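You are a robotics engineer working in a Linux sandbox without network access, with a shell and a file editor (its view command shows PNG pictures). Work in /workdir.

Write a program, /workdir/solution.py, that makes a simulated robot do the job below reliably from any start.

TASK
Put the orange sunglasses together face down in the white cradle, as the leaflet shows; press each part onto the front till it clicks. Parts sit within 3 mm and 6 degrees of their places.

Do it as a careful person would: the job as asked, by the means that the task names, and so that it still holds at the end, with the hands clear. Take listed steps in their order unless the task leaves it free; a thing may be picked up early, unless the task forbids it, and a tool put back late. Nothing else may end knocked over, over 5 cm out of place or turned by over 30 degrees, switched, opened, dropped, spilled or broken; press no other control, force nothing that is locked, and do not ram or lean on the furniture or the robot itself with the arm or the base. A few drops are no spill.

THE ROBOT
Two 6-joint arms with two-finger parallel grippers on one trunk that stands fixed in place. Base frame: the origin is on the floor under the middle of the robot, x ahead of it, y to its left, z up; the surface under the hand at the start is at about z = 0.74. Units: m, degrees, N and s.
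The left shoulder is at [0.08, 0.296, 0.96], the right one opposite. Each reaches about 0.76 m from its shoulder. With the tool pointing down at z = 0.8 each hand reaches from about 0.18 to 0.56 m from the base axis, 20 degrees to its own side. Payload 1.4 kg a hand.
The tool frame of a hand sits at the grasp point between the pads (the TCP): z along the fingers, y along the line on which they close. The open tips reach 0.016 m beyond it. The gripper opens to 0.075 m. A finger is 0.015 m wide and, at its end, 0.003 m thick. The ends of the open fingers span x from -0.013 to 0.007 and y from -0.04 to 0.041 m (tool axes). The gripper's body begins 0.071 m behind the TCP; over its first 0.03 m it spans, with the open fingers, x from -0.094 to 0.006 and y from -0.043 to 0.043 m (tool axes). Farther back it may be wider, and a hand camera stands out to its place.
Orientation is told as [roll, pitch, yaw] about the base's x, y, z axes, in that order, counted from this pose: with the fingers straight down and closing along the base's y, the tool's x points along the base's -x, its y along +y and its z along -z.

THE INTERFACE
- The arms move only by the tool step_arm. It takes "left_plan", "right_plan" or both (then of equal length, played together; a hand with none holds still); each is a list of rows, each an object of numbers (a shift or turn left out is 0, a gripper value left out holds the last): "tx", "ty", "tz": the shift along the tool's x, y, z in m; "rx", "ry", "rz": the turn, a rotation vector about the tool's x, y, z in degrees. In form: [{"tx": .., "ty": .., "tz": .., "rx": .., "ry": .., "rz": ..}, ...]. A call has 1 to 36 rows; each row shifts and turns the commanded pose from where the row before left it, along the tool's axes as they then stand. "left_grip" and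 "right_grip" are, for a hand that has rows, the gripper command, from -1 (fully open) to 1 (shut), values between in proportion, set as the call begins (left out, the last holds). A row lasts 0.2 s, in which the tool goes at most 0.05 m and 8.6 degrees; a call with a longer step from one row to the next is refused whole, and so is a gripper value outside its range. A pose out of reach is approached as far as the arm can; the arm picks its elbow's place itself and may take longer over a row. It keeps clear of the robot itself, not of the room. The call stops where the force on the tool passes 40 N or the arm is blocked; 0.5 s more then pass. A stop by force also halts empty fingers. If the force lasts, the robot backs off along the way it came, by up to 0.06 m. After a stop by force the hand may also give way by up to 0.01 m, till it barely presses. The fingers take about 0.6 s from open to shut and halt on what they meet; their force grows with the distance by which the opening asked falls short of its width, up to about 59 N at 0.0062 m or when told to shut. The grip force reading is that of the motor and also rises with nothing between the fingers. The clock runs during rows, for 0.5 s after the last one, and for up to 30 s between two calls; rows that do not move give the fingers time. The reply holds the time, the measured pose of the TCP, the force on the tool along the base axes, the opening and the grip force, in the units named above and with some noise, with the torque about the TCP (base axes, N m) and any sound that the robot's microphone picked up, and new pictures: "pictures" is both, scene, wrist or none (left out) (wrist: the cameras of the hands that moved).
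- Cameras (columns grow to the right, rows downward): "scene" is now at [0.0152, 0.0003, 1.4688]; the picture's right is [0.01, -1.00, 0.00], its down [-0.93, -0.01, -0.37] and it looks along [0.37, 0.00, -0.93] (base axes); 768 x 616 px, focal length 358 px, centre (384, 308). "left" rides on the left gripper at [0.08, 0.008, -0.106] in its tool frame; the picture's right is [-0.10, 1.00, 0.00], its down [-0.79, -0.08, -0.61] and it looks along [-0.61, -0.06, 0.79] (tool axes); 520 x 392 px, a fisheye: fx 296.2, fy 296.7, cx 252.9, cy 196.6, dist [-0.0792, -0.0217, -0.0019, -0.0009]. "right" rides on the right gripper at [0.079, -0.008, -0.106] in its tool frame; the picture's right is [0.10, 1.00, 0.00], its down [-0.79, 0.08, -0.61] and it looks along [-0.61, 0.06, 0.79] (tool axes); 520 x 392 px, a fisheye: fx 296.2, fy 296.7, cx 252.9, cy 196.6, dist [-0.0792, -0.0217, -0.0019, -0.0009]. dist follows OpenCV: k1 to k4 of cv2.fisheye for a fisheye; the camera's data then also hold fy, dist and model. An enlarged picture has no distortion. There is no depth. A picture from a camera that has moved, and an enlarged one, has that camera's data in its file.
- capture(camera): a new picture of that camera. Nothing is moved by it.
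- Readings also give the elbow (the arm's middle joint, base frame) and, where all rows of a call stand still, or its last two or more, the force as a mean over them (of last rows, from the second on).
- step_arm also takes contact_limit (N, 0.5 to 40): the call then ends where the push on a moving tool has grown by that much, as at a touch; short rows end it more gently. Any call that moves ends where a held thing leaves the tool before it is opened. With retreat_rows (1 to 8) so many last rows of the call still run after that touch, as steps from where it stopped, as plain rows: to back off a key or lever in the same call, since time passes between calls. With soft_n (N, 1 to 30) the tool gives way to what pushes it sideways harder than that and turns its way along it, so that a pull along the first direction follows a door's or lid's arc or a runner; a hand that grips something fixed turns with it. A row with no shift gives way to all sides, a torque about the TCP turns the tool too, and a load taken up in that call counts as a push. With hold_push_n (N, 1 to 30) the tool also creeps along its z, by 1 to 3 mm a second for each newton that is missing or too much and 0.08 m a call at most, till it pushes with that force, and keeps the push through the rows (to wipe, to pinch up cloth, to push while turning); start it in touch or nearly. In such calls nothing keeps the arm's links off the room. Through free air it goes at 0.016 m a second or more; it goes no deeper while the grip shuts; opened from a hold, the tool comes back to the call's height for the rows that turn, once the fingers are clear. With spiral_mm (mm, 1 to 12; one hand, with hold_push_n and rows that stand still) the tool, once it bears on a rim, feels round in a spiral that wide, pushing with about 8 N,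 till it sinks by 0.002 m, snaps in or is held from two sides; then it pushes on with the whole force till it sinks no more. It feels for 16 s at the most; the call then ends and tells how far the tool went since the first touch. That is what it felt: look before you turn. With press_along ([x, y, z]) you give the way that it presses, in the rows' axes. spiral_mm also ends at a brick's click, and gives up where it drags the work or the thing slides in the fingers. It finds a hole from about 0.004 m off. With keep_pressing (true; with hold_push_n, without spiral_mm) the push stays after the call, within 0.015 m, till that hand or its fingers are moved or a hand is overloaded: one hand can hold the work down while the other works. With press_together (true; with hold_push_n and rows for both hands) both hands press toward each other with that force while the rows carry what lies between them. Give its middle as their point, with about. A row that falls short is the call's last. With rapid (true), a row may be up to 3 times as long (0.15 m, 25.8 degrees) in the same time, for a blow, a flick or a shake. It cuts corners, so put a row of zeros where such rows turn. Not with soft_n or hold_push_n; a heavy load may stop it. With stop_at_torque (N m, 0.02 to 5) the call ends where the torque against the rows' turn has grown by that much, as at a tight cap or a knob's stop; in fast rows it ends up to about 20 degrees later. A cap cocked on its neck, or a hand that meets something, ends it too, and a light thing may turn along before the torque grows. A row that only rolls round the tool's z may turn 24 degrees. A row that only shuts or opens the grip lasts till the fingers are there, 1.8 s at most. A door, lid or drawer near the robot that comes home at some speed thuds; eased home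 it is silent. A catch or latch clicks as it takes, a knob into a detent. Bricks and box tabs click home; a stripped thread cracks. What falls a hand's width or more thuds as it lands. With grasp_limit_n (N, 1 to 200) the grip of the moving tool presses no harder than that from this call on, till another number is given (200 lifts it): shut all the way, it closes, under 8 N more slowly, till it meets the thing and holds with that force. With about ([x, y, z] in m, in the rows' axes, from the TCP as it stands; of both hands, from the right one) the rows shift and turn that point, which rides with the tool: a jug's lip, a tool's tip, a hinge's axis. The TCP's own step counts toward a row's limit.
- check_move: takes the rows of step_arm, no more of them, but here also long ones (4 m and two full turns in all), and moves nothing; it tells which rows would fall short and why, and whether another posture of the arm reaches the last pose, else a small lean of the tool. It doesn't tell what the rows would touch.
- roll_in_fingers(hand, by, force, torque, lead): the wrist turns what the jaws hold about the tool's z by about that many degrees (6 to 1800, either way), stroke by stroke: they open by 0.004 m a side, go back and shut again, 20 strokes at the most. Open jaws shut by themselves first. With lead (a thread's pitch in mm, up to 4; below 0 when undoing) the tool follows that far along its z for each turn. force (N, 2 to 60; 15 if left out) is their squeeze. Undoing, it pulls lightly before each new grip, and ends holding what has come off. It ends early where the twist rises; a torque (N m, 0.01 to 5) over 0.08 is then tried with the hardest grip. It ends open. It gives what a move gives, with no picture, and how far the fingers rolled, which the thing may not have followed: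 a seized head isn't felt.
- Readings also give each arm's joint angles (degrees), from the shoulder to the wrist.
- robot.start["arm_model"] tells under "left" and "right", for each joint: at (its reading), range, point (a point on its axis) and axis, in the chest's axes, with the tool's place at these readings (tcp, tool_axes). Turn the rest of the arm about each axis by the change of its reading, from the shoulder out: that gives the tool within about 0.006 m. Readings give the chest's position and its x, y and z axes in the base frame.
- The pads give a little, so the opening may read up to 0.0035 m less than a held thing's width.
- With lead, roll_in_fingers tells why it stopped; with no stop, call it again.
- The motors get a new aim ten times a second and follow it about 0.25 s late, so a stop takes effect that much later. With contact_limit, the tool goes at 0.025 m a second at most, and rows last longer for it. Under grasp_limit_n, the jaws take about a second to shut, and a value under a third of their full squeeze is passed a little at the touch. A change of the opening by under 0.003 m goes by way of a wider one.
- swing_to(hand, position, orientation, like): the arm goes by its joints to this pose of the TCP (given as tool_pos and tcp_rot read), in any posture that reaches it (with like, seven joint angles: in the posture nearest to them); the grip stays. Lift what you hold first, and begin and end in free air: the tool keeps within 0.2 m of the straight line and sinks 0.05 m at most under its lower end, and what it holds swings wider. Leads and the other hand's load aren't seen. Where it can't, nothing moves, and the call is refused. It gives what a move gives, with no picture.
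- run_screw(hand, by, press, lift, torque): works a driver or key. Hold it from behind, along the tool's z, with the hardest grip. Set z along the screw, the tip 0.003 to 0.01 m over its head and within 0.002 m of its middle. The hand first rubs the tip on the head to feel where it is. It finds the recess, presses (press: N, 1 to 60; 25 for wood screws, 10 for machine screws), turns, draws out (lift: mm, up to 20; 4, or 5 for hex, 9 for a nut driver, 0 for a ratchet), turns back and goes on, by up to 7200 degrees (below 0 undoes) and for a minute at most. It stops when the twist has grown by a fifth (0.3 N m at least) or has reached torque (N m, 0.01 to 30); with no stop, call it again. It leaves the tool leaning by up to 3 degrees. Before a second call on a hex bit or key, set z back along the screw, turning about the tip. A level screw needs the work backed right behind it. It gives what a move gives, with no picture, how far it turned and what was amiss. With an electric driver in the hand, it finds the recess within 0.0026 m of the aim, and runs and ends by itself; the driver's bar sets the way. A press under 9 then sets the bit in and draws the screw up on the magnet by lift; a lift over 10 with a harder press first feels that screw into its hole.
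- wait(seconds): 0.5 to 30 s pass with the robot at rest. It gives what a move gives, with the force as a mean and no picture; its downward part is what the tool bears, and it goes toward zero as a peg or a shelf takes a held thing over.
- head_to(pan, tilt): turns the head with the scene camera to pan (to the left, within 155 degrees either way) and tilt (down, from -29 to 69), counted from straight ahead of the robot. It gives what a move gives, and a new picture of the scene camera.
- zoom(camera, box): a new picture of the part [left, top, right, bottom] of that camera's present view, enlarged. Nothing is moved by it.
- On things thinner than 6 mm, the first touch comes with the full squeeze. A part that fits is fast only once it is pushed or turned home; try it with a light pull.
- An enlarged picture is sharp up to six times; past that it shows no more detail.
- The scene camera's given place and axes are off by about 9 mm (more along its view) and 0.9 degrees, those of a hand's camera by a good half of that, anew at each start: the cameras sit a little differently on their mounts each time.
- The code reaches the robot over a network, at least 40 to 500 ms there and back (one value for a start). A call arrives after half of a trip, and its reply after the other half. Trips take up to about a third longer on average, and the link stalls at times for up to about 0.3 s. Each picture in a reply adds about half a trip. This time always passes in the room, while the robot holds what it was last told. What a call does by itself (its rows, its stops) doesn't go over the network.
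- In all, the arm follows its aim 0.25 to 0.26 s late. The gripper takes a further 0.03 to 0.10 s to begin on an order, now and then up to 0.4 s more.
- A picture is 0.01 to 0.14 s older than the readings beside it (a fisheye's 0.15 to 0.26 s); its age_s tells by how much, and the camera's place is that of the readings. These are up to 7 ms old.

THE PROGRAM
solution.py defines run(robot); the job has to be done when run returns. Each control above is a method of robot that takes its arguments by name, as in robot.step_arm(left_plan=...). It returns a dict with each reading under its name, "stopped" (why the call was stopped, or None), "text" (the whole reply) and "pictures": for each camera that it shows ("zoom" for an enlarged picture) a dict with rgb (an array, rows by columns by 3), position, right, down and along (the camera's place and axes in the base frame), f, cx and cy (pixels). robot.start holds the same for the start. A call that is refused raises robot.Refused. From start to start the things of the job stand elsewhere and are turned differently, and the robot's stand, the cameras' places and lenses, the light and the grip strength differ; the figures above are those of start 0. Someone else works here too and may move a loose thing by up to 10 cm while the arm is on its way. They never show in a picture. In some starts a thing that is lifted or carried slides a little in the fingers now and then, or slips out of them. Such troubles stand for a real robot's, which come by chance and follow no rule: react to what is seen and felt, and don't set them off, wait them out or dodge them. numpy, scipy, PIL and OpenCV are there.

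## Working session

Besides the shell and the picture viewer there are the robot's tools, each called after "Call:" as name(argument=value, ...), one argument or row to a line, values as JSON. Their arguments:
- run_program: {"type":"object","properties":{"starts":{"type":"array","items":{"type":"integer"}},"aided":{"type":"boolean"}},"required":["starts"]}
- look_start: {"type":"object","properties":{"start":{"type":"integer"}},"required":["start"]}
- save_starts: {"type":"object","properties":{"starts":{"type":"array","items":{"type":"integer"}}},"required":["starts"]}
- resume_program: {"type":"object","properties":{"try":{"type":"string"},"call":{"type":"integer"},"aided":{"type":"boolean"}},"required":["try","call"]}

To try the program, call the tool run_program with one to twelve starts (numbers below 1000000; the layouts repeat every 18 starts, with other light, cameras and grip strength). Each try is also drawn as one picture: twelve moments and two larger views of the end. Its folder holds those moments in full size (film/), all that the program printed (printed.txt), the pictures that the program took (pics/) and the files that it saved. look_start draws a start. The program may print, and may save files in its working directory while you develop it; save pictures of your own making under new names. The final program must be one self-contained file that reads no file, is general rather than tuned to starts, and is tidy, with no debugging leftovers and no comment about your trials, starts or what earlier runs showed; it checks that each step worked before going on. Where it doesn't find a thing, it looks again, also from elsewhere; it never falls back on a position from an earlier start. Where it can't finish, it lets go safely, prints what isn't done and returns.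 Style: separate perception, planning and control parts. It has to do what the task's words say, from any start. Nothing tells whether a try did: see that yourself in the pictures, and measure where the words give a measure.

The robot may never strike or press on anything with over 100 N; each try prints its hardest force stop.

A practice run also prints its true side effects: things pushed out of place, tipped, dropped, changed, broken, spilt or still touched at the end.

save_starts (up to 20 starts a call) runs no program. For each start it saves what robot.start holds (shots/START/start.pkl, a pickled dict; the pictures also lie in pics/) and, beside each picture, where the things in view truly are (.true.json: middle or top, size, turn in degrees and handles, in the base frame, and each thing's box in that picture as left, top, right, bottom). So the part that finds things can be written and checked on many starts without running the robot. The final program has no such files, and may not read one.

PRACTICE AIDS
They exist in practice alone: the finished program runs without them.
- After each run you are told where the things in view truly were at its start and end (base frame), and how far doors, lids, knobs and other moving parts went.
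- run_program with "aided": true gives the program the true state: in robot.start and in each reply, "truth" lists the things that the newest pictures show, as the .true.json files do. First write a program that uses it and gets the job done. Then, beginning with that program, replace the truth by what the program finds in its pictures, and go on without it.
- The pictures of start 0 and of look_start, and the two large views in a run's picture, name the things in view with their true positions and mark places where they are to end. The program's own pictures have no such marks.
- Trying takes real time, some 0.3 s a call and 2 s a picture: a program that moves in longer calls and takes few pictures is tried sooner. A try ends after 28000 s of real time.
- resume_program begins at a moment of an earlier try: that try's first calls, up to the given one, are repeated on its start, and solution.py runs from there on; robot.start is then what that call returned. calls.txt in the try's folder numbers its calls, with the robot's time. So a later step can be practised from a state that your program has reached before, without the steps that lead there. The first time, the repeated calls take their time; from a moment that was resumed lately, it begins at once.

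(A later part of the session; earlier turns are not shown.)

```bash
cd /workdir; cat src/35_eye.py src/40_chain.py
```

```text
# ======================================================================================
# Perception: measuring with a hand's camera
# ======================================================================================

LEAST_FIELD = 0.075  # a closer look would show the shapes' flaws rather than more detail
FLAT = (0.002, 0.002, 1e-4, 1e-3, 1e-3, 0.03)  # the slack of a thing that can only slide on a plane


def levelled(place):
    return shift(*place[:2, 3]) @ turn("z", yaw_of(place))


class Work:
    """The cradle and what has been put together in it so far."""

    def __init__(self, cradle):
        self.cradle = cradle
        self.play = np.eye(4)  # how the front lies in the cradle
        self.done = []  # the steps whose parts are in

    def place_of(self, step):
        return self.cradle @ self.play @ step.seat

    def holds(self, point):
        """Whether a point lies over the cradle."""
        return bool(np.all(np.abs(apply(inverse(self.cradle), point)[:2]) < [0.088, 0.046]))

    def sights(self, view, place, hidden):
        """Sights of the cradle, the front and its lenses, for the cradle at a pose in the camera's frame."""
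        def covering(shapes, mask):
            drawn = np.zeros_like(mask)
            for shape, seat in shapes:
                shape.draw(view, place @ seat, drawn)
            return mask | widened(drawn, view.focal / 150)

        if not self.done:
            return [(CRADLE.shape, view, hidden)]
        glazed = [np.sign(step.seat[0, 3]) for step in self.done if step.kind is LENS]
        front = front_shape([side for side in SIDES if side not in glazed], WALL_Z + 0.5, self.play)
        hidden = covering([(step.kind.shape, self.play @ step.seat) for step in self.done
                           if step.kind not in (FRONT, LENS)], hidden)
        walls = (CRADLE.shape, view, front.draw(view, place, hidden.copy()))
        if not glazed:
            return [walls, (front, view, hidden)]
        lenses, sockets = glazing_shape(glazed, self.play), Shape(socket_prisms(self.play), "orange", spacing=20)
        return [walls, (front, view, covering([(lenses, np.eye(4))], hidden)),
                (lenses, view, covering([(sockets, np.eye(4))], hidden))]


class Eye:
    """The camera of a hand."""

    def __init__(self, robot, hand):
        self.robot, self.hand = robot, hand
        self.optics = View(robot.start["pictures"][hand.side])
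        self.given_mount = inverse(hand.read_tool) @ self.optics.camera
        self.mount = self.given_mount
        self.balance = 1.0

    def capture(self):
        return View(self.robot.capture(camera=self.hand.side)["pictures"][self.hand.side], self.balance)

    def enlarge(self, points, margin):
        """An enlarged picture of points that are given in the base frame."""
        points = apply(inverse(self.hand.tool @ self.mount), points)
        least = LEAST_FIELD * self.optics.focal / np.linalg.norm(points.mean(0))
        box = self.optics.box_around(points, margin, max(least, 80))
        return View(self.robot.zoom(camera=self.hand.side, box=box)["pictures"]["zoom"], self.balance)

    def balance_colours(self):
        self.balance = self.balance * self.capture().balance()

    def camera(self, view):
        """The true pose from which a picture was just taken."""
        return self.hand.chain.correction(self.hand.angles) @ view.camera @ inverse(self.given_mount) @ self.mount

    def covered(self, view, load=None):
        """A mask of what the gripper hides, and the load in it."""
        tool = inverse(self.mount)
        mask = finger_shape(self.hand.opening + 0.0005, whole=True).draw(view, tool)
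        if load:
            load.kind.shape.draw(view, tool @ load.place, mask)
        return widened(mask, 2 + view.focal / 200)

    def finger_sight(self):
        """An enlarged picture of the fingertips as they stand, with their roots masked."""
        given = inverse(self.given_mount)
        tips = np.array([[0.007, -0.042, 0.016], [0.007, 0.042, 0.016], [0.007, 0.0, -0.024]])
        box = self.optics.box_around(apply(given, tips), 0.012, 80)
        view = View(self.robot.zoom(camera=self.hand.side, box=box)["pictures"]["zoom"])
        roots = np.zeros(view.size[::-1], np.uint8)
        roots[int(view.project(apply(given, tips[2]))[1]):] = 1
        return finger_shape(self.hand.opening), view, roots

    def calibrate(self, sights):
        """Finds how the camera sits on the hand from sights of the fingers; tells whether it did."""
        given = inverse(self.given_mount)
        slack = (0.004,) * 3 + (0.006,) * 3
        first = acquire(sights[:1], given, 0.016, (0,), slack)
        fit = refine(sights, first.place, given, slack, (14, 10, 8, 5, 3, 3, 2))
        note('calib', round(fit.support, 2), tw(given @ inverse(fit.place)))
        if fit.support > 0.6:
            self.mount = inverse(fit.place)
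        return fit.support > 0.6

    def learn(self, view, fit, cradle):
        """Corrects the arm's model by a fit of the cradle."""
        seen = self.camera(view) @ fit.place
        axes = np.kron(np.eye(2), seen[:3, :3])
        spread = np.array([0.003, 0.003, 0.002, 0.005, 0.005, 0.01])
        doubt = np.linalg.inv(fit.information / 10 + np.eye(6)) + np.diag(spread ** 2)
        self.hand.chain.learn(self.hand.angles, seen, cradle, axes @ doubt @ axes.T)

    def locate(self, kind, expected, span, yaws=(0,)):
        """The pose of a part that stands level at its expected height, within span, or None."""
        view = self.enlarge(apply(expected, kind.shape.points), span + 0.008)
        camera = self.camera(view)
        slack = (0.02, 0.02, 0.002 if kind is FRONT else 0.0003, 0.01, 0.01, 0.02 if kind is TEMPLE else 0.3)
        fit = acquire([(kind.shape, view, self.covered(view))], inverse(camera) @ expected, span, yaws, slack,
                      level=True)
        note('locate', round(fit.support, 2), fit.count, pw(camera @ fit.place))
        return camera @ fit.place if fit.support > 0.55 and fit.count > 40 else None

    def fit_work(self, view, work, hidden, span, tilt):
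        """The fit of the cradle with what is in it, or None. It corrects the arm's model, too."""
        expected = inverse(self.camera(view)) @ work.cradle
        slack = (0.02, 0.02, 0.003 + span / 4, tilt, tilt, 0.2)
        yaws = (0,) if span < 0.02 else (-8, -4, 0, 4, 8)
        rough = acquire(work.sights(view, expected, hidden)[::-1], expected, span, yaws, slack, len(yaws) // 2 + 1)
        fit = refine(work.sights(view, rough.place, hidden), rough.place, expected, slack, (4, 3, 2, 2))
        note(None, self, (round(fit.support, 2), tw(inverse(expected) @ fit.place)))
        if fit.support < 0.55 or fit.count < 80:
            return None
        self.learn(view, fit, work.cradle)
        return fit

    def locate_work(self, work, span=0.012, tilt=0.015):
        """The pose of the front, or of its place in the empty cradle, as this hand sees it; or None."""
        view = self.capture()
        hidden = self.covered(view, self.hand.load)
        fit = self.fit_work(view, work, hidden, span, tilt)
        if fit is None or not work.done:
            return fit and self.camera(view) @ fit.place
        walls, front = (refine([sight], fit.place, fit.place, FLAT, (4, 3, 2)).place
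                        for sight in work.sights(view, fit.place, hidden))
        front = front @ work.play
        work.play = levelled(inverse(walls) @ front)
        return self.camera(view) @ front

    def inspect_front(self, work):
        """The fits, in the cradle's frame, of the front if it lies flat and if it may lean; or None."""
        view = self.enlarge(apply(work.cradle, CRADLE.shape.points), 0.008)
        hidden = self.covered(view)
        cradle = self.fit_work(view, work, hidden, 0.012, 0.02)
        if cradle is None:
            return None
        sights = [(front_shape(above=WALL_Z + 0.5), view, hidden)]
        flat = acquire(sights, cradle.place, 0.008, (0,), FLAT, level=True)
        leaning = refine(sights, flat.place, flat.place, (0.003, 0.003, 0.003, 0.1, 0.1, 0.05))
        for fit in (flat, leaning):
            fit.place = inverse(cradle.place) @ fit.place
        return flat, leaning

    def measure_load(self, load, slack):
        """The fit, in the tool's frame, of the part in the fingers."""
        view = self.enlarge(apply(self.hand.tool @ load.place, load.kind.shape.points), 0.01)
        fit = acquire([(load.kind.shape, view, self.covered(view))], inverse(self.mount) @ load.place,
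                      0.008, (0,), slack, keep=1, level=slack[2] < 0.001)
        fit.place = self.mount @ fit.place
        return fit

# ======================================================================================
# Planning: the arm's kinematics
# ======================================================================================

JOINTS = [0, 1, 3, 4, 5, 6]  # the third of the seven readings is a dummy
JOINT_MARGIN, LEAST_ELBOW_BEND, EASY_ELBOW_BEND = 3.0, 22.0, 58.0
FARTHEST = 0.76


class Chain:
    """Forward and inverse kinematics of one arm, for many postures at a time.

    Its errors are what the hand camera has shown so far: an offset of each joint (radians)
    and a level shift between the arm and the scene camera (metres).
    """

    def __init__(self, start, side):
        model = start["arm_model"][side]
        chest = pose(np.array(start["chest axes"]).T, start["chest position"])
        self.zero = np.array(model["at"])[JOINTS]
        self.limits = np.array(model["range"])[JOINTS].T + [[JOINT_MARGIN], [-JOINT_MARGIN]]
        self.limits[0, 2] = LEAST_ELBOW_BEND
        self.points = apply(chest, np.array(model["point"])[JOINTS])
        self.axes = unit(np.array(model["axis"])[JOINTS] @ chest[:3, :3].T)
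        tool = chest @ pose(np.array(model["tool_axes"]).T, model["tcp"])
        self.tool = pose(Rotation.from_matrix(tool[:3, :3]).as_matrix(), tool[:3, 3])
        self.errors = np.zeros(8)
        self.doubt = np.diag(np.r_[np.radians([1, 1, 1.5, 3, 3, 3]), 0.015, 0.015] ** 2)

    def forward(self, angles, as_read=False):
        """Tool poses, and their twists per radian of each joint, for rows of joint angles."""
        angles = np.atleast_2d(angles)
        errors = self.errors * (not as_read)
        link = np.tile(shift(*errors[6:]), (len(angles), 1, 1))
        axes, points = [], []
        for axis, point, change in zip(self.axes, self.points, (np.radians(angles - self.zero) + errors[:6]).T):
            axes.append(link[:, :3, :3] @ axis)
            points.append(link[:, :3, :3] @ point + link[:, :3, 3])
            joint = np.tile(np.eye(4), (len(angles), 1, 1))
            joint[:, :3, :3] = Rotation.from_rotvec(change[:, None] * axis).as_matrix()
            joint[:, :3, 3] = point - joint[:, :3, :3] @ point
            link = link @ joint
        tools = link @ self.tool
        axes, points = np.stack(axes, 1), np.stack(points, 1)
        jacobians = np.concatenate([np.cross(axes, tools[:, None, :3, 3] - points), axes], 2)
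        return tools, jacobians.transpose(0, 2, 1)

    def solve(self, goals):
        """Joint angles for tool poses, and whether each pose is reached."""
        goals = np.reshape(goals, (-1, 4, 4))
        outward = goals[:, :2, 3] - self.points[0, :2]
        bearing = np.degrees(np.arctan2(outward[:, 1], outward[:, 0]))
        heading = np.degrees(np.arctan2(-goals[:, 0, 1], goals[:, 1, 1]))
        angles = np.tile([0.0, 35, 95, 45, 90, 0], (len(goals), 1))
        angles[:, [0, 5]] = np.c_[bearing, wrap(bearing - heading)] * self.axes[0, 2]
        angles, reached = np.clip(angles, *self.limits), np.zeros(len(goals), bool)
        active = np.flatnonzero(np.linalg.norm(outward, axis=1) < FARTHEST)
        for _ in range(30):
            if len(active) == 0:
                break
            tools, jacobians = self.forward(angles[active])
            turns = Rotation.from_matrix(goals[active, :3, :3] @ tools[:, :3, :3].transpose(0, 2, 1)).as_rotvec()
            errors = np.c_[goals[active, :3, 3] - tools[:, :3, 3], turns]
            transposed = jacobians.transpose(0, 2, 1)
            steps = np.linalg.solve(transposed @ jacobians + 2e-5 * np.eye(6), transposed @ errors[..., None])
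            steps = np.degrees(steps[..., 0])
            steps *= np.minimum(1, 20 / (np.abs(steps).max(1, keepdims=True) + 1e-9))
            angles[active] = np.clip(angles[active] + steps, *self.limits)
            reached[active] = np.abs(errors).max(1) < 3e-4
            active = active[~reached[active]]
        return angles, reached

    def correction(self, angles):
        """What turns the tool's pose as read into its true pose, near this posture."""
        return self.forward(angles)[0][0] @ inverse(self.forward(angles, as_read=True)[0][0])

    def learn(self, angles, seen, known, spread):
        """Updates the errors from a thing seen at one pose that is known, within spread, at another."""
        (tool,), (jacobian,) = self.forward(angles)
        jacobian[:3] += np.cross(jacobian[3:].T, seen[:3, 3] - tool[:3, 3]).T
        slopes = np.c_[jacobian, np.eye(6)[:, :2]]
        miss = np.r_[known[:3, 3] - seen[:3, 3], rotation_vector(known @ inverse(seen))]
        expected = slopes @ self.doubt @ slopes.T + spread
        expected += np.diag(np.maximum(miss ** 2 / 4 - np.diag(expected), 0) * 20)  # disbelieves outliers
        gain = self.doubt @ slopes.T @ np.linalg.inv(expected)
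        self.errors = self.errors + gain @ miss
        self.doubt = self.doubt - gain @ slopes @ self.doubt + np.diag([0.003] * 6 + [0.001] * 2) ** 2
```

```bash
cd /workdir; cat src/45_plan.py src/50_hand.py
```

```text
# ======================================================================================
# Planning: grips and routes
# ======================================================================================

DOWN = pose([[0, -1, 0], [-1, 0, 0], [0, 0, -1]])  # the tool over a part, its camera toward the part's -y
FINGER_CORNER = np.array([0.007, 0.0, 0.016])  # the lowest corner of a leaning fingertip
CLUTTER_Z = TABLE_Z + 0.04  # all but the temples and the leaflet lie under this height
LIFT = 0.028
FULL_OPENING = 0.0752
STOP_COST = 18.0  # of setting a part down to grip it anew, in degrees of strain


class Step:
    """A part to put in (lengths given in millimetres).

    It has a seat on the front, a depth by which it goes in, a height at which it hangs free of
    all, and a move from its seat (as seen from the hand) after which it would stand on the rim.
    """

    def __init__(self, kind, seat, depth, hover, beside=None):
        self.kind, self.seat, self.beside = kind, shift(*np.array(seat) * MM), beside
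        self.depth, self.hover = depth * MM, hover * MM
        self.name = {1: "right ", 0: "", -1: "left "}[np.sign(seat[0])] + kind.name


STEPS = [Step(FRONT, (0, 0, 0), WALL_Z, 7, turn("z", 5)),
         *[Step(LENS, (side * LENS_X, 0, LEDGE_Z), FACE_Z - LEDGE_Z, 14) for side in SIDES],
         Step(PAD, (0, 11.5, FACE_Z), PEG, 11, shift(0.004)),
         Step(BAR, (0, 26, FACE_Z), PEG, 16, shift(0, 0.007)),
         *[Step(TEMPLE, (-side * 67.5, 15, SOCKET_Z), TANG, 14, shift(0.0035)) for side in SIDES]]


def raised(place, height):
    return shift(z=height) @ place


class Grip:
    """A way to hold a part: the tool's pose in the part's frame, and the openings (given in millimetres).

    The fingers lean away from the hand's camera, and may roll to one side. Not every grip leaves
    room to put the part in its seat; the others serve to fetch it.
    """

    def __init__(self, heading, lean, forward, height, width=0, clearance=0, roll=0, fits_seat=True, reach=45):
        self.heading, self.lean, self.slant = heading, lean, lean + 2 * abs(roll)
        self.fits_seat, self.reach = fits_seat and not roll, reach * MM
        self.width, self.opening = width * MM, (width + 2 * clearance) * MM
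        self.tool = (turn("z", heading) @ shift(0, forward * MM, (height + abs(roll) / 8) * MM) @ DOWN
                     @ turn("x", roll) @ turn("y", -lean) @ shift(*-FINGER_CORNER))
        self.standoff = self.tool @ shift(z=-self.reach)


def grips_of(kind, lean):
    """The grips on a kind of part at one lean."""
    sin, cos = np.sin(np.radians(lean)), np.cos(np.radians(lean))
    rolls = (0,) if lean % 10 else (0, 12, -12)
    if kind is FRONT and lean <= 25:  # by the bridge, through the rims
        return [Grip(heading, lean, 0.15 * lean - 7, 0.3, 21.5, 6) for heading in (0, 180)]
    if kind is LENS and lean <= 25:  # by its long edges, or by its ends
        return ([Grip(heading, lean, 0.1 * lean - 7.5, 0.8, 40.7, 6) for heading in (90, -90)]
                + [Grip(heading, lean, 0.1 * lean - 7.5, 0.8, 51.7, 6, fits_seat=False) for heading in (0, 180)])
    if kind is PAD and lean <= 40:  # by its body, short of the legs
        return ([Grip(0, lean, 9 * sin / cos - 4, 3.5, 12.9, 7, roll) for roll in rolls]
                + [Grip(180, lean, -8, 3.5, 12.9, 9, roll) for roll in rolls])
    if kind is BAR and lean <= 40:  # beside its middle, where the nose pad leaves room, or by an end
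        return ([Grip(heading, lean, 9 + 9.5 * sin / cos, 3.5, 9, 7) for heading in (90, -90)]
                + [Grip(heading, lean, -26, 3.5, 9, 7, roll, False) for heading in (90, -90) for roll in rolls])
    if kind is TEMPLE and lean >= 10:  # as low as its hook allows
        return [Grip(heading, lean, 8 * sin - 7 * cos, 74 - 7 * sin - 8 * cos, 5, 13, reach=85) for heading in (0, 180)]
    return []


class Load:
    """A part in the fingers: its pose in the tool's frame, how it was taken, and the opening that holds it."""

    def __init__(self, kind, place, grip, source, width):
        self.kind, self.place, self.grip, self.source, self.width = kind, place, grip, source, width
        self.gauged = False  # whether a touch has shown how far it reaches out of the fingers

    def squared(self):
        """The pose with the part's flat sides laid against the pads."""
        if self.kind in (FRONT, LENS):
            return self.place
        ideal, pinch = inverse(self.grip.tool), self.grip.tool @ shift(*FINGER_CORNER)
        off = to_twist(shift(*-FINGER_CORNER) @ self.place @ pinch) * [1, 0, 1, 0, 1, 0]
        return shift(*FINGER_CORNER) @ from_twist(off) @ shift(*-FINGER_CORNER) @ ideal

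    def box(self):
        points = apply(self.place, self.kind.shape.points)
        return np.array([points.min(0), points.max(0)])


def hand_boxes(opening):
    """Boxes round the fingertips, the fingers, the body, the wrist and the camera (tool frame)."""
    half = opening / 2
    return [np.array(box) for box in (
        [[-0.015, -half - 0.005, 0.005], [0.008, half + 0.005, 0.016]],
        [[-0.035, -half - 0.010, -0.015], [0.008, half + 0.010, 0.005]],
        [[-0.075, -half - 0.025, -0.058], [0.008, half + 0.025, -0.015]],
        [[-0.096, -0.050, -0.280], [0.012, 0.050, -0.056]],
        [[0.012, -0.025, -0.135], [0.105, 0.025, -0.088]])]


def corners_of(box):
    return np.array([[x, y, z] for x in box[:, 0] for y in box[:, 1] for z in box[:, 2]])


def leaflet_points(foot):
    across, up = np.meshgrid(np.linspace(-0.5, 0.5, 22), np.linspace(0, 1, 15))
    points = np.stack([across * LEAFLET_WIDTH, up * LEAFLET_DEPTH / 2, up * LEAFLET_HEIGHT], -1)
    return apply(foot, points.reshape(-1, 3))


def gap_to(obstacles, tools, boxes):
    """For each pose of the tool, the least distance from its boxes to the obstacles' points."""
    gaps = np.ones(len(tools))
    if len(obstacles):
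        local = ((obstacles[None] - tools[:, None, :3, 3]) @ tools[:, :3, :3]).astype(np.float32)
        for low, high in np.float32(boxes):
            outside = np.maximum(np.maximum(low - local, local - high), 0)
            gaps = np.minimum(gaps, np.sqrt(np.einsum("tpc,tpc->tp", outside, outside).min(1)))
    return gaps


def height_to_spare(tools, boxes):
    """How far the boxes keep over the low things, but for a cone round each end of the way."""
    corners = np.vstack([corners_of(box) for box in boxes])
    paths = corners @ tools[:, :3, :3].transpose(0, 2, 1) + tools[:, None, :3, 3]
    floor = np.full(paths.shape[:2], CLUTTER_Z + 0.012)
    for end in (paths[0], paths[-1]):
        away = np.linalg.norm(paths[..., :2] - end[:, :2], axis=2)
        floor = np.minimum(floor, end[:, 2] - 0.003 + 1.2 * np.maximum(away - 0.015, 0))
    return (paths[..., 2] - floor).min()


def between(postures, step):
    """Postures along straight lines through the given ones, at most step degrees apart."""
    legs = [np.linspace(a, b, int(np.abs(b - a).max() / step) + 2)[1:] for a, b in zip(postures, postures[1:])]
    return np.vstack([postures[0], *legs])


def plan_route(chain, start, goal, boxes, obstacles):
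    """The lowest way from one posture to another that keeps clear of everything, or None."""
    def detour(part, shoulder, elbow):
        return np.clip(start + part * (goal - start) + [0, -shoulder, elbow, shoulder - elbow, 0, 0], *chain.limits)

    routes = [[start, goal]] + [[start, detour(ease, shoulder, elbow), detour(1 - ease, shoulder, elbow), goal]
                                for shoulder, elbow in DETOURS for ease in (0.15, 0.0)]
    ends = gap_to(obstacles, chain.forward([start, goal])[0], boxes)
    for wanted in (0.03, 0.012):
        for route in routes:
            tools = chain.forward(between(route, 2.0))[0]
            from_ends = np.linalg.norm(tools[:, None, :3, 3] - tools[[0, -1], :3, 3], axis=2)
            needed = np.minimum(wanted, (0.7 * ends + 0.3 * from_ends).min(1))
            if height_to_spare(tools, boxes) >= 0 and np.all(gap_to(obstacles, tools, boxes) >= needed):
                return route
    return None


DETOURS = sorted(((shoulder, elbow) for shoulder in (2, 5, 8, 12, 18, 26, 36, 48) for elbow in (-12, 0, 10, 22, 36, 52)),
                 key=lambda item: item[0] + 0.3 * abs(item[1] - 0.5 * item[0]))


def strain_of(chain, tools, opening, obstacles):
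    """How awkward each pose of the tool is for the arm, in degrees; infinite where it won't do.

    A nearly straight elbow counts as awkward, as the arm then stops less exactly.
    """
    flat = tools.reshape(-1, 4, 4)
    angles, reached = chain.solve(flat)
    spare = np.minimum(angles - chain.limits[0], chain.limits[1] - angles).min(1)
    strain = np.maximum(0, 8 - spare) + 0.7 * np.maximum(0, EASY_ELBOW_BEND - angles[:, 2])
    reached[reached] = gap_to(obstacles, flat[reached], hand_boxes(opening)) > 0.012
    return np.where(reached, strain, np.inf).reshape(tools.shape[:-2])


def crowding(clutter, tools, opening):
    """For each pose of the tool, how deep the low things reach into the wedge of its fingers."""
    x, y, z = np.moveaxis((clutter[None] - tools[:, None, :3, 3]) @ tools[:, :3, :3], -1, 0)
    back = FINGER_CORNER[2] - z
    depths = [back, 0.007 - x, 0.73 * (x + 0.004 + 0.94 * back), opening / 2 + 0.003 + 0.27 * back - np.abs(y)]
    return np.max(np.min(depths, 0) + 0.003, 1, initial=0)


class Transfer:
    """A hand and a grip that take a part from its source to its seat, or to a stop on the way."""

    def __init__(self, hand, grip, source, stop, cost):
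        self.hand, self.grip, self.source, self.stop, self.cost = hand, grip, source, stop, cost


def easiest_transfer(hands, kind, source, seat, stops, obstacles, clutter):
    """The first of the easiest series of up to three transfers, or None."""
    grips = [grip for lean in range(0, 60, 5) for grip in grips_of(kind, lean)]
    flips = [turn("z", flip) for flip in range(0, 360, kind.period)]
    places = np.array([[place @ flip for flip in flips] for place in (source, seat, *stops)])
    tools = places[:, :, None] @ np.array([grip.tool for grip in grips])
    tools = np.stack([tools, raised(tools, LIFT), tools @ shift(z=-grips[0].reach)])
    strains = np.array([strain_of(hand.chain, tools, grips[0].opening, obstacles).max(0) for hand in hands])
    strains += [0.5 * grip.slant for grip in grips]  # by hand, place, flip and grip
    crowded = crowding(clutter, tools[0, 0].reshape(-1, 4, 4), grips[0].opening).reshape(len(flips), -1)
    strains[:, 0] += np.minimum(crowded / MM * 8, 100)
    strains[:, 1] = np.where([grip.fits_seat for grip in grips], 2.5 * strains[:, 1], np.inf)
    costs = 0.4 * (strains.min(2)[:, :, None] + strains[:, None, :, 0])  # by hand, from, to and grip
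    legs = costs.min((0, 3))
    onward = legs[:, 1] + STOP_COST
    onward = np.minimum(onward, (legs + onward).min(1) + STOP_COST)
    onward[:2] = np.inf, 0
    totals = costs[:, 0] + onward[:, None]
    hand, stop, grip = np.unravel_index(np.argmin(totals), totals.shape)
    if not np.isfinite(totals.min()):
        return None
    return Transfer(hands[hand], grips[grip], places[0, np.argmin(strains[hand, 0, :, grip])],
                    None if stop == 1 else places[stop, 0], totals.min())


def plan_transfer(hands, kind, source, seat, spots, obstacles, clutter):
    """The way to take a part to its seat: directly if that is easy, else by a free spot of the table."""
    direct = easiest_transfer(hands, kind, source, seat, [], obstacles, clutter)
    if direct and direct.cost < STOP_COST + 5 or kind is TEMPLE:
        return direct
    stops = [shift(*spot) @ turn("z", yaw) @ shift(*-kind.shape.middle[:2])
             for spot in spots for yaw in range(0, kind.period, 30)]
    return easiest_transfer(hands, kind, source, seat, stops, obstacles, clutter)


def plan_viewpoint(chain, point, obstacles, headings=(0, 25, -25, 50, -50, 90, -90)):
    """A pose of the tool from which its camera sees a point past the open fingertips, or None."""
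    outward = point[:2] - chain.points[0, :2]
    bearing = np.degrees(np.arctan2(outward[1], outward[0]))
    tools = np.array([shift(*point) @ turn("z", bearing - 90 + heading) @ DOWN @ turn("y", -lean) @ shift(-0.01, 0, -0.085)
                      for lean in range(0, 45, 10) for heading in headings])
    usable = np.isfinite(strain_of(chain, tools, FULL_OPENING + 0.03, obstacles))
    return tools[np.argmax(usable)] if usable.any() else None

# ======================================================================================
# Control: one arm with its gripper
# ======================================================================================

STILL = {"tz": 0.0}
SWING = np.array([1.4, 0, 0, 0, 1.4, 1.4])  # takes up the play and friction of the joints that a lift leaves alone
TOUCH_LAG = 0.002  # a tool that trails its aim by this much rests on something


class Trouble(Exception):
    """A step did not work out; the job looks again and retries."""


class Link:
    """Passes calls on to the robot, and counts the clicks that it hears."""

    def __init__(self, robot):
        self.robot, self.start, self.clicks = robot, robot.start, 0

    def __getattr__(self, name):
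        def call(**arguments):
            try:
                reply = getattr(self.robot, name)(**arguments)
            except self.robot.Refused as refusal:
                raise Trouble(f"{name} was refused: {refusal}") from refusal
            self.clicks += sum(line.startswith("heard") and ("snap" in line or "click" in line)
                               for line in reply["text"].splitlines())
            return reply

        return call


def row_between(start, end):
    step = inverse(start) @ end
    return dict(zip(("tx", "ty", "tz", "rx", "ry", "rz"),
                    map(float, np.r_[step[:3, 3], np.degrees(rotation_vector(step))])))


def rows_between(start, end, step):
    """Rows along a straight line, each at most step metres long."""
    twist = to_twist(inverse(start) @ end)
    count = int(max(np.linalg.norm(twist[:3]) / step, np.linalg.norm(twist[3:]) / (3 * step))) + 1
    places = [start @ from_twist(twist * part) for part in np.linspace(0, 1, count + 1)]
    return [row_between(a, b) for a, b in zip(places, places[1:])]


class Hand:
    """Moves one tool. Poses are true ones, as far as the chain's errors are known."""

    def __init__(self, robot, side):
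        self.robot, self.side = robot, side
        self.chain = Chain(robot.start, side)
        self.reply = robot.start
        self.eye = Eye(robot, self)
        self.load = None
        self.bound_for = None  # after a descent, where the tool would read if nothing held it back

    def reading(self, name):
        return self.reply[f"{self.side}_{name}"]

    @property
    def angles(self):
        return np.array(self.reading("joint angles"))[JOINTS]

    @property
    def opening(self):
        return self.reading("opening")

    @property
    def read_tool(self):
        rotation = Rotation.from_euler("xyz", self.reading("tcp_rot"), degrees=True).as_matrix()
        return pose(rotation @ np.diag([-1.0, 1.0, -1.0]), self.reading("tool_pos"))

    @property
    def tool(self):
        return self.chain.correction(self.angles) @ self.read_tool

    @property
    def origin(self):
        """The pose, as read, from which the next rows count."""
        return self.read_tool if self.bound_for is None else self.bound_for

    @property
    def lag(self):
        return self.read_tool[2, 3] - self.origin[2, 3]

    def as_read(self, goal):
        return inverse(self.chain.correction(self.chain.solve(goal)[0])) @ goal

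    def play(self, rows, opening=None, **options):
        """Runs rows; it is trouble if the robot stops them or the load gets lost."""
        if opening is not None:
            options[f"{self.side}_grip"] = float(np.clip(1 - 2 * opening / FULL_OPENING, -1, 1))
        if any(row is not STILL for row in rows):
            self.bound_for = None
        for first in range(0, len(rows), 36):
            self.reply = self.robot.step_arm(**{f"{self.side}_plan": rows[first:first + 36]}, **options)
            if self.load and self.opening < self.load.width - 0.003:
                lost, self.load = self.load, None
                raise Trouble(f"the {lost.kind.name} slipped out of the fingers")
            if self.reply["stopped"]:
                raise Trouble(f"the {self.side} hand was stopped: {self.reply['stopped']}")

    def follow(self, route, opening=None):
        """Goes through postures."""
        tools = self.chain.forward(between(route, 3.5), as_read=True)[0]
        rows = [row for a, b in zip(tools, tools[1:]) for row in rows_between(a, b, 0.045)]
        self.play(rows + [STILL] * 2, opening)

    def glide(self, goal, step=0.008):
        """Goes along a straight line."""
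        self.play(rows_between(self.origin, self.as_read(goal), step) + [STILL] * 2)

    def swoop(self, aim, run_up, way=UP, step=0.004):
        """Comes in on a pose briskly and from the same side in every joint, so that friction repeats."""
        top = shift(*way * run_up) @ aim
        angles = self.chain.solve(top)[0]
        here, aside = self.chain.forward(np.vstack([angles, angles + SWING]), as_read=True)[0]
        start, top = self.origin, self.as_read(top)
        aside = top @ inverse(here) @ aside
        out = shift(*way * max(0.0, way @ (top - start)[:3, 3])) @ start
        self.play(rows_between(start, out, 0.012) + rows_between(out, aside, 0.02) + [STILL]
                  + rows_between(aside, top, 0.02) + [STILL]
                  + rows_between(top, self.as_read(aim), step) + [STILL] * 2)

    def aim_for(self, goal, gain):
        """A pose that makes up for that part of the present miss of a goal."""
        return self.tool @ from_twist(gain * to_twist(inverse(self.tool) @ goal))

    def is_at(self, goal, tolerance):
        miss = (self.tool - goal)[:3, 3]
        return np.linalg.norm(miss[:2]) < tolerance and abs(miss[2]) < tolerance

    def settle(self, goal, run_up=0.014, tolerance=0.0015):
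        """Comes down on a goal till the readings agree with it."""
        for gain in (1.0, 1.0, 0.7, 0.6):
            self.swoop(self.aim_for(goal, gain), run_up)
            if self.is_at(goal, tolerance):
                break

    def descend(self, distance):
        """Goes on straight down. Whatever holds the tool back is pressed the harder, the farther this goes."""
        start = self.origin
        sent = self.chain.correction(self.angles) @ start
        end = self.as_read(raised(sent, -distance)) @ inverse(self.as_read(sent)) @ start
        self.play(rows_between(start, end, 0.0025) + [STILL] * 2)
        self.bound_for = end

    def land(self, gap):
        """Goes down till it rests on what is thought to lie so far below; tells whether it does."""
        for distance in (gap + 0.0035, 0.0025, 0.0025, 0.0025):
            self.descend(distance)
            note('land', round(self.lag * 1e3, 1), self.reading('ft_force'))
            if self.lag > TOUCH_LAG:
                return True
        return False

    def press(self, force, done):
        """Presses down harder and harder, till it is done or the force is reached."""
        while not done() and self.reading("ft_force")[2] < force and self.lag < force / 1200:
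            self.descend(0.004)
            note('press', round(self.lag * 1e3, 1), self.reading('ft_force'), self.robot.clicks)

    def shut(self, force):
        self.play([STILL] * 8, 0.0, grasp_limit_n=force)

    def open_to(self, opening):
        self.play([STILL] * 4, opening)

    def release(self):
        """Takes the pressure off, lets go of the load and draws back."""
        if self.lag > TOUCH_LAG:
            self.glide(self.tool)
        load, self.load = self.load, None
        self.open_to(load.width + (0.02 if load.kind is TEMPLE else 0.007))
        self.glide(self.tool @ shift(z=-load.grip.reach) if load.kind is TEMPLE else raised(self.tool, LIFT))
```

```bash
cd /workdir; cat src/60_job.py
```

```text
# ======================================================================================
# Control: getting about over the table
# ======================================================================================

class Bench:
    """The hands and the table, with what is known to stand on it."""

    def __init__(self, robot):
        self.hands = [Hand(robot, side) for side in ("left", "right")]
        self.parks = {hand: hand.chain.solve(shift(0.22, side * 0.5, 0.96) @ turn("z", -90) @ DOWN)[0][0]
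                      for hand, side in zip(self.hands, SIDES)}
        self.scene = Scene(robot)
        self.work = None
        self.loose_temples = []
        self.busy = None  # the hand that is out over the table

    def obstacles(self, but=None):
        """Points on the tall things."""
        temples = self.loose_temples + [self.work.place_of(step) for step in self.work.done if step.kind is TEMPLE]
        clouds = [apply(place, TEMPLE.shape.points[::20]) for place in temples
                  if but is None or np.linalg.norm(place[:3, 3] - but[:3, 3]) > 0.03]
        return np.vstack([leaflet_points(self.scene.leaflet), *clouds])

    def move(self, hand, angles, opening=None):
        boxes = hand_boxes(max(opening or 0, hand.opening)) + ([hand.load.box()] if hand.load else [])
        route = plan_route(hand.chain, hand.angles, angles, boxes, self.obstacles())
        if route is None:
            raise Trouble(f"the {hand.side} hand has no free way")
        hand.follow(route, opening)

    def park(self):
        if self.busy:
            self.move(self.busy, self.parks[self.busy])
            self.busy = None

    def travel(self, hand, goal, opening=None):
        if self.busy is not hand:
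            self.park()
        self.busy = hand
        self.move(hand, hand.chain.solve(goal)[0][0], opening)

    def view_work(self, hand):
        viewpoint = plan_viewpoint(hand.chain, self.work.cradle[:3, 3], self.obstacles())
        if viewpoint is None:
            raise Trouble(f"the {hand.side} hand can't look at the cradle")
        self.travel(hand, viewpoint, FULL_OPENING)

    def look_round(self, first=0):
        """Clears the view and looks at the table with the head in one pose after another."""
        self.park()
        for pan, tilt in np.roll(HEAD_POSES, -first, 0).tolist():
            self.scene.look(pan, tilt)
            yield self.scene

    def calibrate(self, hand):
        for openings in ((FULL_OPENING, 0.038, 0.012), (0.06, 0.03, 0.008)):
            sights = []
            for opening in openings:
                hand.open_to(opening)
                sights.append(hand.eye.finger_sight())
            if hand.eye.calibrate(sights):
                return
        raise Trouble(f"the {hand.side} camera doesn't make out its fingers")

    def survey(self):
        """Learns where the fixed and the tall things are, and how the arms and cameras err."""
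        for hand in self.hands:
            hand.follow([hand.angles, self.parks[hand]])
            self.calibrate(hand)
        cradles = []
        for scene in self.look_round():
            cradles = cradles or scene.find(CRADLE)
            self.loose_temples = max(self.loose_temples, scene.find(TEMPLE, 2), key=len)
            if cradles and scene.leaflet is not None and len(self.loose_temples) == 2:
                break
        if not cradles or self.scene.leaflet is None:
            raise Trouble("the cradle or the leaflet is not to be seen")
        self.work = Work(cradles[0])
        note('cradle', pw(self.work.cradle))
        for hand in self.hands[::-1]:
            self.view_work(hand)
            hand.eye.balance_colours()
            seen = [hand.eye.locate_work(self.work, span, tilt) for span, tilt in ((0.05, 0.06), (0.012, 0.03))]
            if seen[-1] is None:
                raise Trouble(f"the {hand.side} camera doesn't find the cradle")
            note('cradle', pw(seen[-1]), np.round(hand.chain.errors * np.r_[[57.3] * 6, 1e3, 1e3], 1))

    def find_loose(self, kind, failures):
        """The pose of the next part of a kind. After a failure it may lie askew in the cradle."""
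        def ignore(point):
            fitted = [middle_of(kind, self.work.place_of(step)) for step in self.work.done if step.kind is kind]
            return (any(np.linalg.norm((point - middle)[:2]) < 0.02 for middle in fitted)
                    or self.work.holds(point) and not failures)

        def wanted(kind):
            return sum(step.kind is kind for step in STEPS if step not in self.work.done)

        for scene in self.look_round(failures // 2):
            found = scene.find(kind, wanted(kind), ignore)
            if kind is TEMPLE:
                self.loose_temples = found or self.loose_temples
            elif not all(scene.shows(TEMPLE, place) for place in self.loose_temples):
                self.loose_temples = scene.find(TEMPLE, wanted(TEMPLE), self.work.holds) or self.loose_temples
                note('temples moved', [pw(place) for place in self.loose_temples])
            note('found', [pw(place) for place in found])
            if found:
                return max(found, key=lambda place: (self.work.holds(place[:3, 3]), place[1, 3]))
        raise Trouble(f"no {kind.name} is to be seen")


# ======================================================================================
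# Control: handling one part
# ======================================================================================

GRIP_FORCE, PRESS_FORCE = 40, 24
RUN_UP_TOP, MOUTH = 0.026, 0.0025  # heights over a seat and over its rim
NUDGES = [(0, 0), (0, 0), (0, -0.9), (0, 0.9), (0.9, 0), (-0.9, 0), (0, -1.7), (0, 1.7)]  # millimetres


class Handling:
    """One hand taking one part to its seat."""

    def __init__(self, bench, step, transfer):
        self.bench, self.work, self.step, self.kind = bench, bench.work, step, step.kind
        self.hand, self.grip, self.source = transfer.hand, transfer.grip, transfer.source
        self.seat = self.work.place_of(step)  # as the hand last saw it

    # ---- taking it up and putting it down

    def locate(self, place, span, yaws=(0,)):
        seen = self.hand.eye.locate(self.kind, raised(levelled(place), self.source[2, 3]), span, yaws)
        if seen is None:
            raise Trouble(f"the {self.kind.name} is not where it was")
        note('seen', tw(inverse(seen @ self.grip.tool) @ self.hand.tool))
        return seen

    def straddle(self):
        """Brings the open fingers round the part; gives its pose."""
        hand, grip, upright = self.hand, self.grip, self.kind is TEMPLE
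        self.bench.travel(hand, self.source @ grip.standoff, grip.opening)
        place = self.locate(self.source, 0.025, (0,) if upright else (-8, -4, 0, 4, 8))
        hand.settle(place @ grip.standoff if upright else raised(place @ grip.tool, 0.015))
        place = self.locate(place, 0.006)
        for _ in range(3):
            goal = place @ grip.tool
            hand.swoop(goal, *((grip.reach, -goal[:3, 2], 0.008) if upright else (0.028,)))
            place = self.locate(place, 0.004)
            if hand.is_at(place @ grip.tool, 0.0025 if upright else 0.0016):
                break
        return place

    def pick(self):
        hand = self.hand
        place = self.straddle()
        hand.shut(GRIP_FORCE)
        if abs(hand.opening + 0.0007 - self.grip.width) > 0.003:
            raise Trouble(f"the fingers missed the {self.kind.name}")
        load = hand.load = Load(self.kind, inverse(hand.tool) @ place, self.grip, place, hand.opening)
        load.place = load.squared()
        self.bench.loose_temples = [other for other in self.bench.loose_temples
                                    if np.linalg.norm(other[:3, 3] - place[:3, 3]) > 0.04 or self.kind is not TEMPLE]
        hand.glide(raised(hand.tool, LIFT))
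        self.follow_load((0.002, 0.002, 0.0005, 0.015, 0.015, 0.003 if self.kind is TEMPLE else 0.05), 0.0)

    def follow_load(self, slack=(0.003, 0.003, 0.003, 0.04, 0.04, 0.05), least=0.001):
        """Looks at the part in the fingers, and takes its new pose if it has slid by more than the least."""
        load, eye = self.hand.load, self.hand.eye
        fit = eye.measure_load(load, slack)
        if fit.support < 0.6:
            fit = eye.measure_load(load, (0.006, 0.006, 0.006, 0.2, 0.2, 0.1))
        before, after = (apply(inverse(eye.mount) @ place, self.kind.shape.points) for place in (load.place, fit.place))
        slid = np.linalg.norm(unit(after) * np.linalg.norm(before, axis=1)[:, None] - before, axis=1).mean()
        note('load', round(fit.support, 2), round(slid * 1e3, 1), load.width, tw(inverse(load.place) @ fit.place), tw(load.grip.tool @ fit.place))
        if fit.support < 0.5:
            raise Trouble(f"the {self.kind.name} doesn't sit in the fingers as it should")
        if slid >= least:
            load.place, load.gauged = fit.place, False

    def set_down(self, place):
        hand = self.hand
        self.bench.travel(hand, raised(place @ inverse(hand.load.place), LIFT))
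        hand.settle(raised(place @ inverse(hand.load.place), 0.006 + TANG * MM * (self.kind is TEMPLE)), 0.014, 0.002)
        hand.land(self.hand.tool[2, 3] - (place @ inverse(hand.load.place))[2, 3])
        hand.release()

    # ---- putting it in

    def look(self):
        """Sees the seat anew; gives the pose of the load in its frame."""
        front = self.hand.eye.locate_work(self.work)
        if front is None:
            raise Trouble("the cradle is not to be seen")
        self.seat = front @ self.step.seat
        lies = inverse(self.seat) @ self.hand.tool @ self.hand.load.place
        note('look', tw(lies), *self.hand.eye.swells, tw(self.work.play)[[0, 1, 5]])
        return lies

    def hover(self, offset, gap, tolerance, rehearsed):
        """Brings the load to hang a gap over the rim, moved by an offset from its seat; gives its height."""
        hand, step = self.hand, self.step
        arm = 0.7 * self.kind.shape.points[:, 0].max()
        height = step.depth + gap if rehearsed else max(step.hover, step.depth + gap)
        aim = self.seat @ offset @ inverse(hand.load.place)
        for looks in range(8):
            hand.swoop(raised(aim, height), RUN_UP_TOP - height)
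            lies = self.look()
            off = inverse(offset) @ lies
            miss = np.linalg.norm(apply(off, [[-arm, 0, 0], [arm, 0, 0]])[:, :2] - [[-arm, 0], [arm, 0]], axis=1).max()
            low = height < step.depth + gap + 0.0015
            if low and miss < tolerance * (1 + looks / 5) and abs(lies[2, 3] - height) < gap:
                break
            goal = raised(self.seat @ offset @ inverse(hand.load.place), height)
            aim = raised(hand.aim_for(goal, 1.0 if miss > 0.0012 else 0.65), -height)
            if miss < 0.002:
                height = step.depth + gap
        return lies[2, 3]

    def gauge(self):
        """Stands the load on the rim beside its seat.

        A picture tells badly how far away a small thing is, which would put it off sideways as much as in
        height. On the rim its height is known, so its pose can be set right along the camera's ray.
        """
        hand, load, step = self.hand, self.hand.load, self.step
        facing = turn("z", self.grip.heading)
        height = self.hover(facing @ step.beside @ inverse(facing), 0.0045, 0.0015, False)
        if not hand.land(height - step.depth):
            raise Trouble(f"the {self.kind.name} touches nothing")
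        error = np.clip(step.depth - self.look()[2, 3], -0.006, 0.006)
        ray = unit(load.place[:3, 3] - hand.eye.mount[:3, 3])
        load.place = shift(*ray * error / (UP @ hand.tool[:3, :3] @ ray)) @ load.place
        load.gauged = True
        note('gauged', round(error * 1e3, 1))

    def clicked(self):
        return self.hand.robot.clicks > 0

    def insert(self):
        """Lowers the load into its seat, presses it home if the grip allows that, and lets go."""
        hand, step = self.hand, self.step
        self.bench.travel(hand, raised(self.seat @ inverse(hand.load.place), LIFT))
        hand.robot.clicks = 0
        for tries, nudge in enumerate(NUDGES):
            self.follow_load()
            if not tries:
                self.look()
            if step.beside is not None and not hand.load.gauged:
                self.gauge()
            height = self.hover(shift(*np.array(nudge) * MM), MOUTH, 0.0005, hand.load.gauged or tries > 0)
            hand.descend(height + 0.001)
            note('down', round(hand.lag * 1e3, 1), hand.reading('ft_force'), 'clicks', hand.robot.clicks, 'elbow', hand.angles[2])
            if self.kind is LENS or self.has_sunk():
                break
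            hand.glide(raised(hand.tool, 0.02))
        else:
            raise Trouble(f"the {self.kind.name} doesn't go in")
        if self.kind not in (FRONT, LENS):
            hand.press(PRESS_FORCE, self.clicked)
            self.look()
        hand.release()

    def has_sunk(self):
        if self.clicked():
            return True
        bottom = self.kind.shape.points[:, :2] @ np.eye(3)[:2]
        return apply(self.look(), bottom)[:, 2].max() < max(0.65 * self.step.depth, self.step.depth - 0.0025)

    def press_home(self):
        """Presses on the middle of the part with the shut fingertips."""
        hand = self.hand
        top = self.kind.shape.points[:, 2].max() / MM + 0.6
        touch = self.seat @ Grip(self.grip.heading, self.grip.lean, -5, top).tool
        hand.open_to(0.0)
        hand.settle(raised(touch, 0.007))
        hand.descend(hand.tool[2, 3] - touch[2, 3] + 0.002)
        note('finger', round(hand.lag * 1e3, 1), hand.reading('ft_force'), hand.robot.clicks)
        hand.press(PRESS_FORCE, self.clicked)
        hand.glide(raised(hand.tool, LIFT))

    def check_front(self, strict):
        """Makes sure that the front lies within the walls of the cradle."""
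        self.bench.view_work(self.hand)
        fits = self.hand.eye.inspect_front(self.work)
        if fits is None:
            raise Trouble("the cradle is not to be seen")
        flat, leaning = fits
        note('front', round(flat.support, 2), tw(flat.place), round(leaning.support, 2), tw(leaning.place))
        off, lean = np.abs(flat.place[:2, 3]).max(), tilt_of(leaning.place)
        if off > (0.0014 if strict else 0.0025) or lean > (3.5 if strict else 5) or flat.support < (0.72 if strict else 0.5):
            raise Trouble("the front lies on the cradle's wall")
        self.work.play = levelled(flat.place)


# ======================================================================================
# Control: the job
# ======================================================================================

MOST_FAILURES, MOST_STOPS = 5, 3


class Job:
    """Takes the leaflet's steps one by one, checking each."""

    def __init__(self, robot):
        self.bench = Bench(Link(robot))

    def plan(self, step, failures, may_stop):
        bench, kind = self.bench, step.kind
        source = bench.find_loose(kind, failures)
        spots = bench.scene.free_spots(0.03 + np.abs(kind.shape.points[:, :2]).max()) if may_stop else []
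        transfer = plan_transfer(bench.hands, kind, source, bench.work.place_of(step), spots,
                                 bench.obstacles(source), bench.scene.clutter(kind, source))
        if transfer is None:
            raise Trouble(f"the {kind.name} is out of reach")
        note('==', step.name, transfer.hand.side, 'lean', transfer.grip.lean, 'heading', transfer.grip.heading, 'cost', round(transfer.cost), transfer.stop is not None and pw(transfer.stop))
        return transfer

    def recover(self, handling):
        """Puts back what is still held, or else draws the open fingers out of the way."""
        hand = handling.hand
        hand.play([STILL] * 2)
        if hand.load:
            hand.glide(raised(hand.tool, LIFT))
            handling.set_down(hand.load.source)
        else:
            hand.open_to(max(hand.opening, handling.grip.opening))
            hand.glide(hand.tool @ shift(z=-handling.grip.reach))

    def carry_out(self, step):
        failures = stops = 0
        while True:
            handling = None
            try:
                transfer = self.plan(step, failures, stops < MOST_STOPS + failures)
                handling = Handling(self.bench, step, transfer)
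                handling.pick()
                if transfer.stop is not None:
                    handling.set_down(transfer.stop)
                    stops += 1
                    continue
                handling.insert()
                if step.kind is FRONT:
                    return handling.check_front(strict=failures < 2)
                if step.kind is not TEMPLE and not handling.clicked():
                    handling.press_home()
                if not handling.clicked():
                    raise Trouble(f"the {step.name} didn't click")
                return
            except Trouble as trouble:
                note('TROUBLE', trouble)
                failures += 1
                if handling:
                    with suppress(Trouble):
                        self.recover(handling)
                if failures == MOST_FAILURES:
                    raise

    def do(self):
        undone = list(STEPS)
        try:
            self.bench.survey()
            for step in STEPS:
                self.carry_out(step)
                self.bench.work.done.append(undone.pop(0))
        except Trouble as trouble:
            print(f"Stopped, as {trouble}. Not fitted: {', '.join(step.name for step in undone)}.")
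        with suppress(Trouble):
            self.bench.park()


def run(robot):
    Job(robot).do()
```

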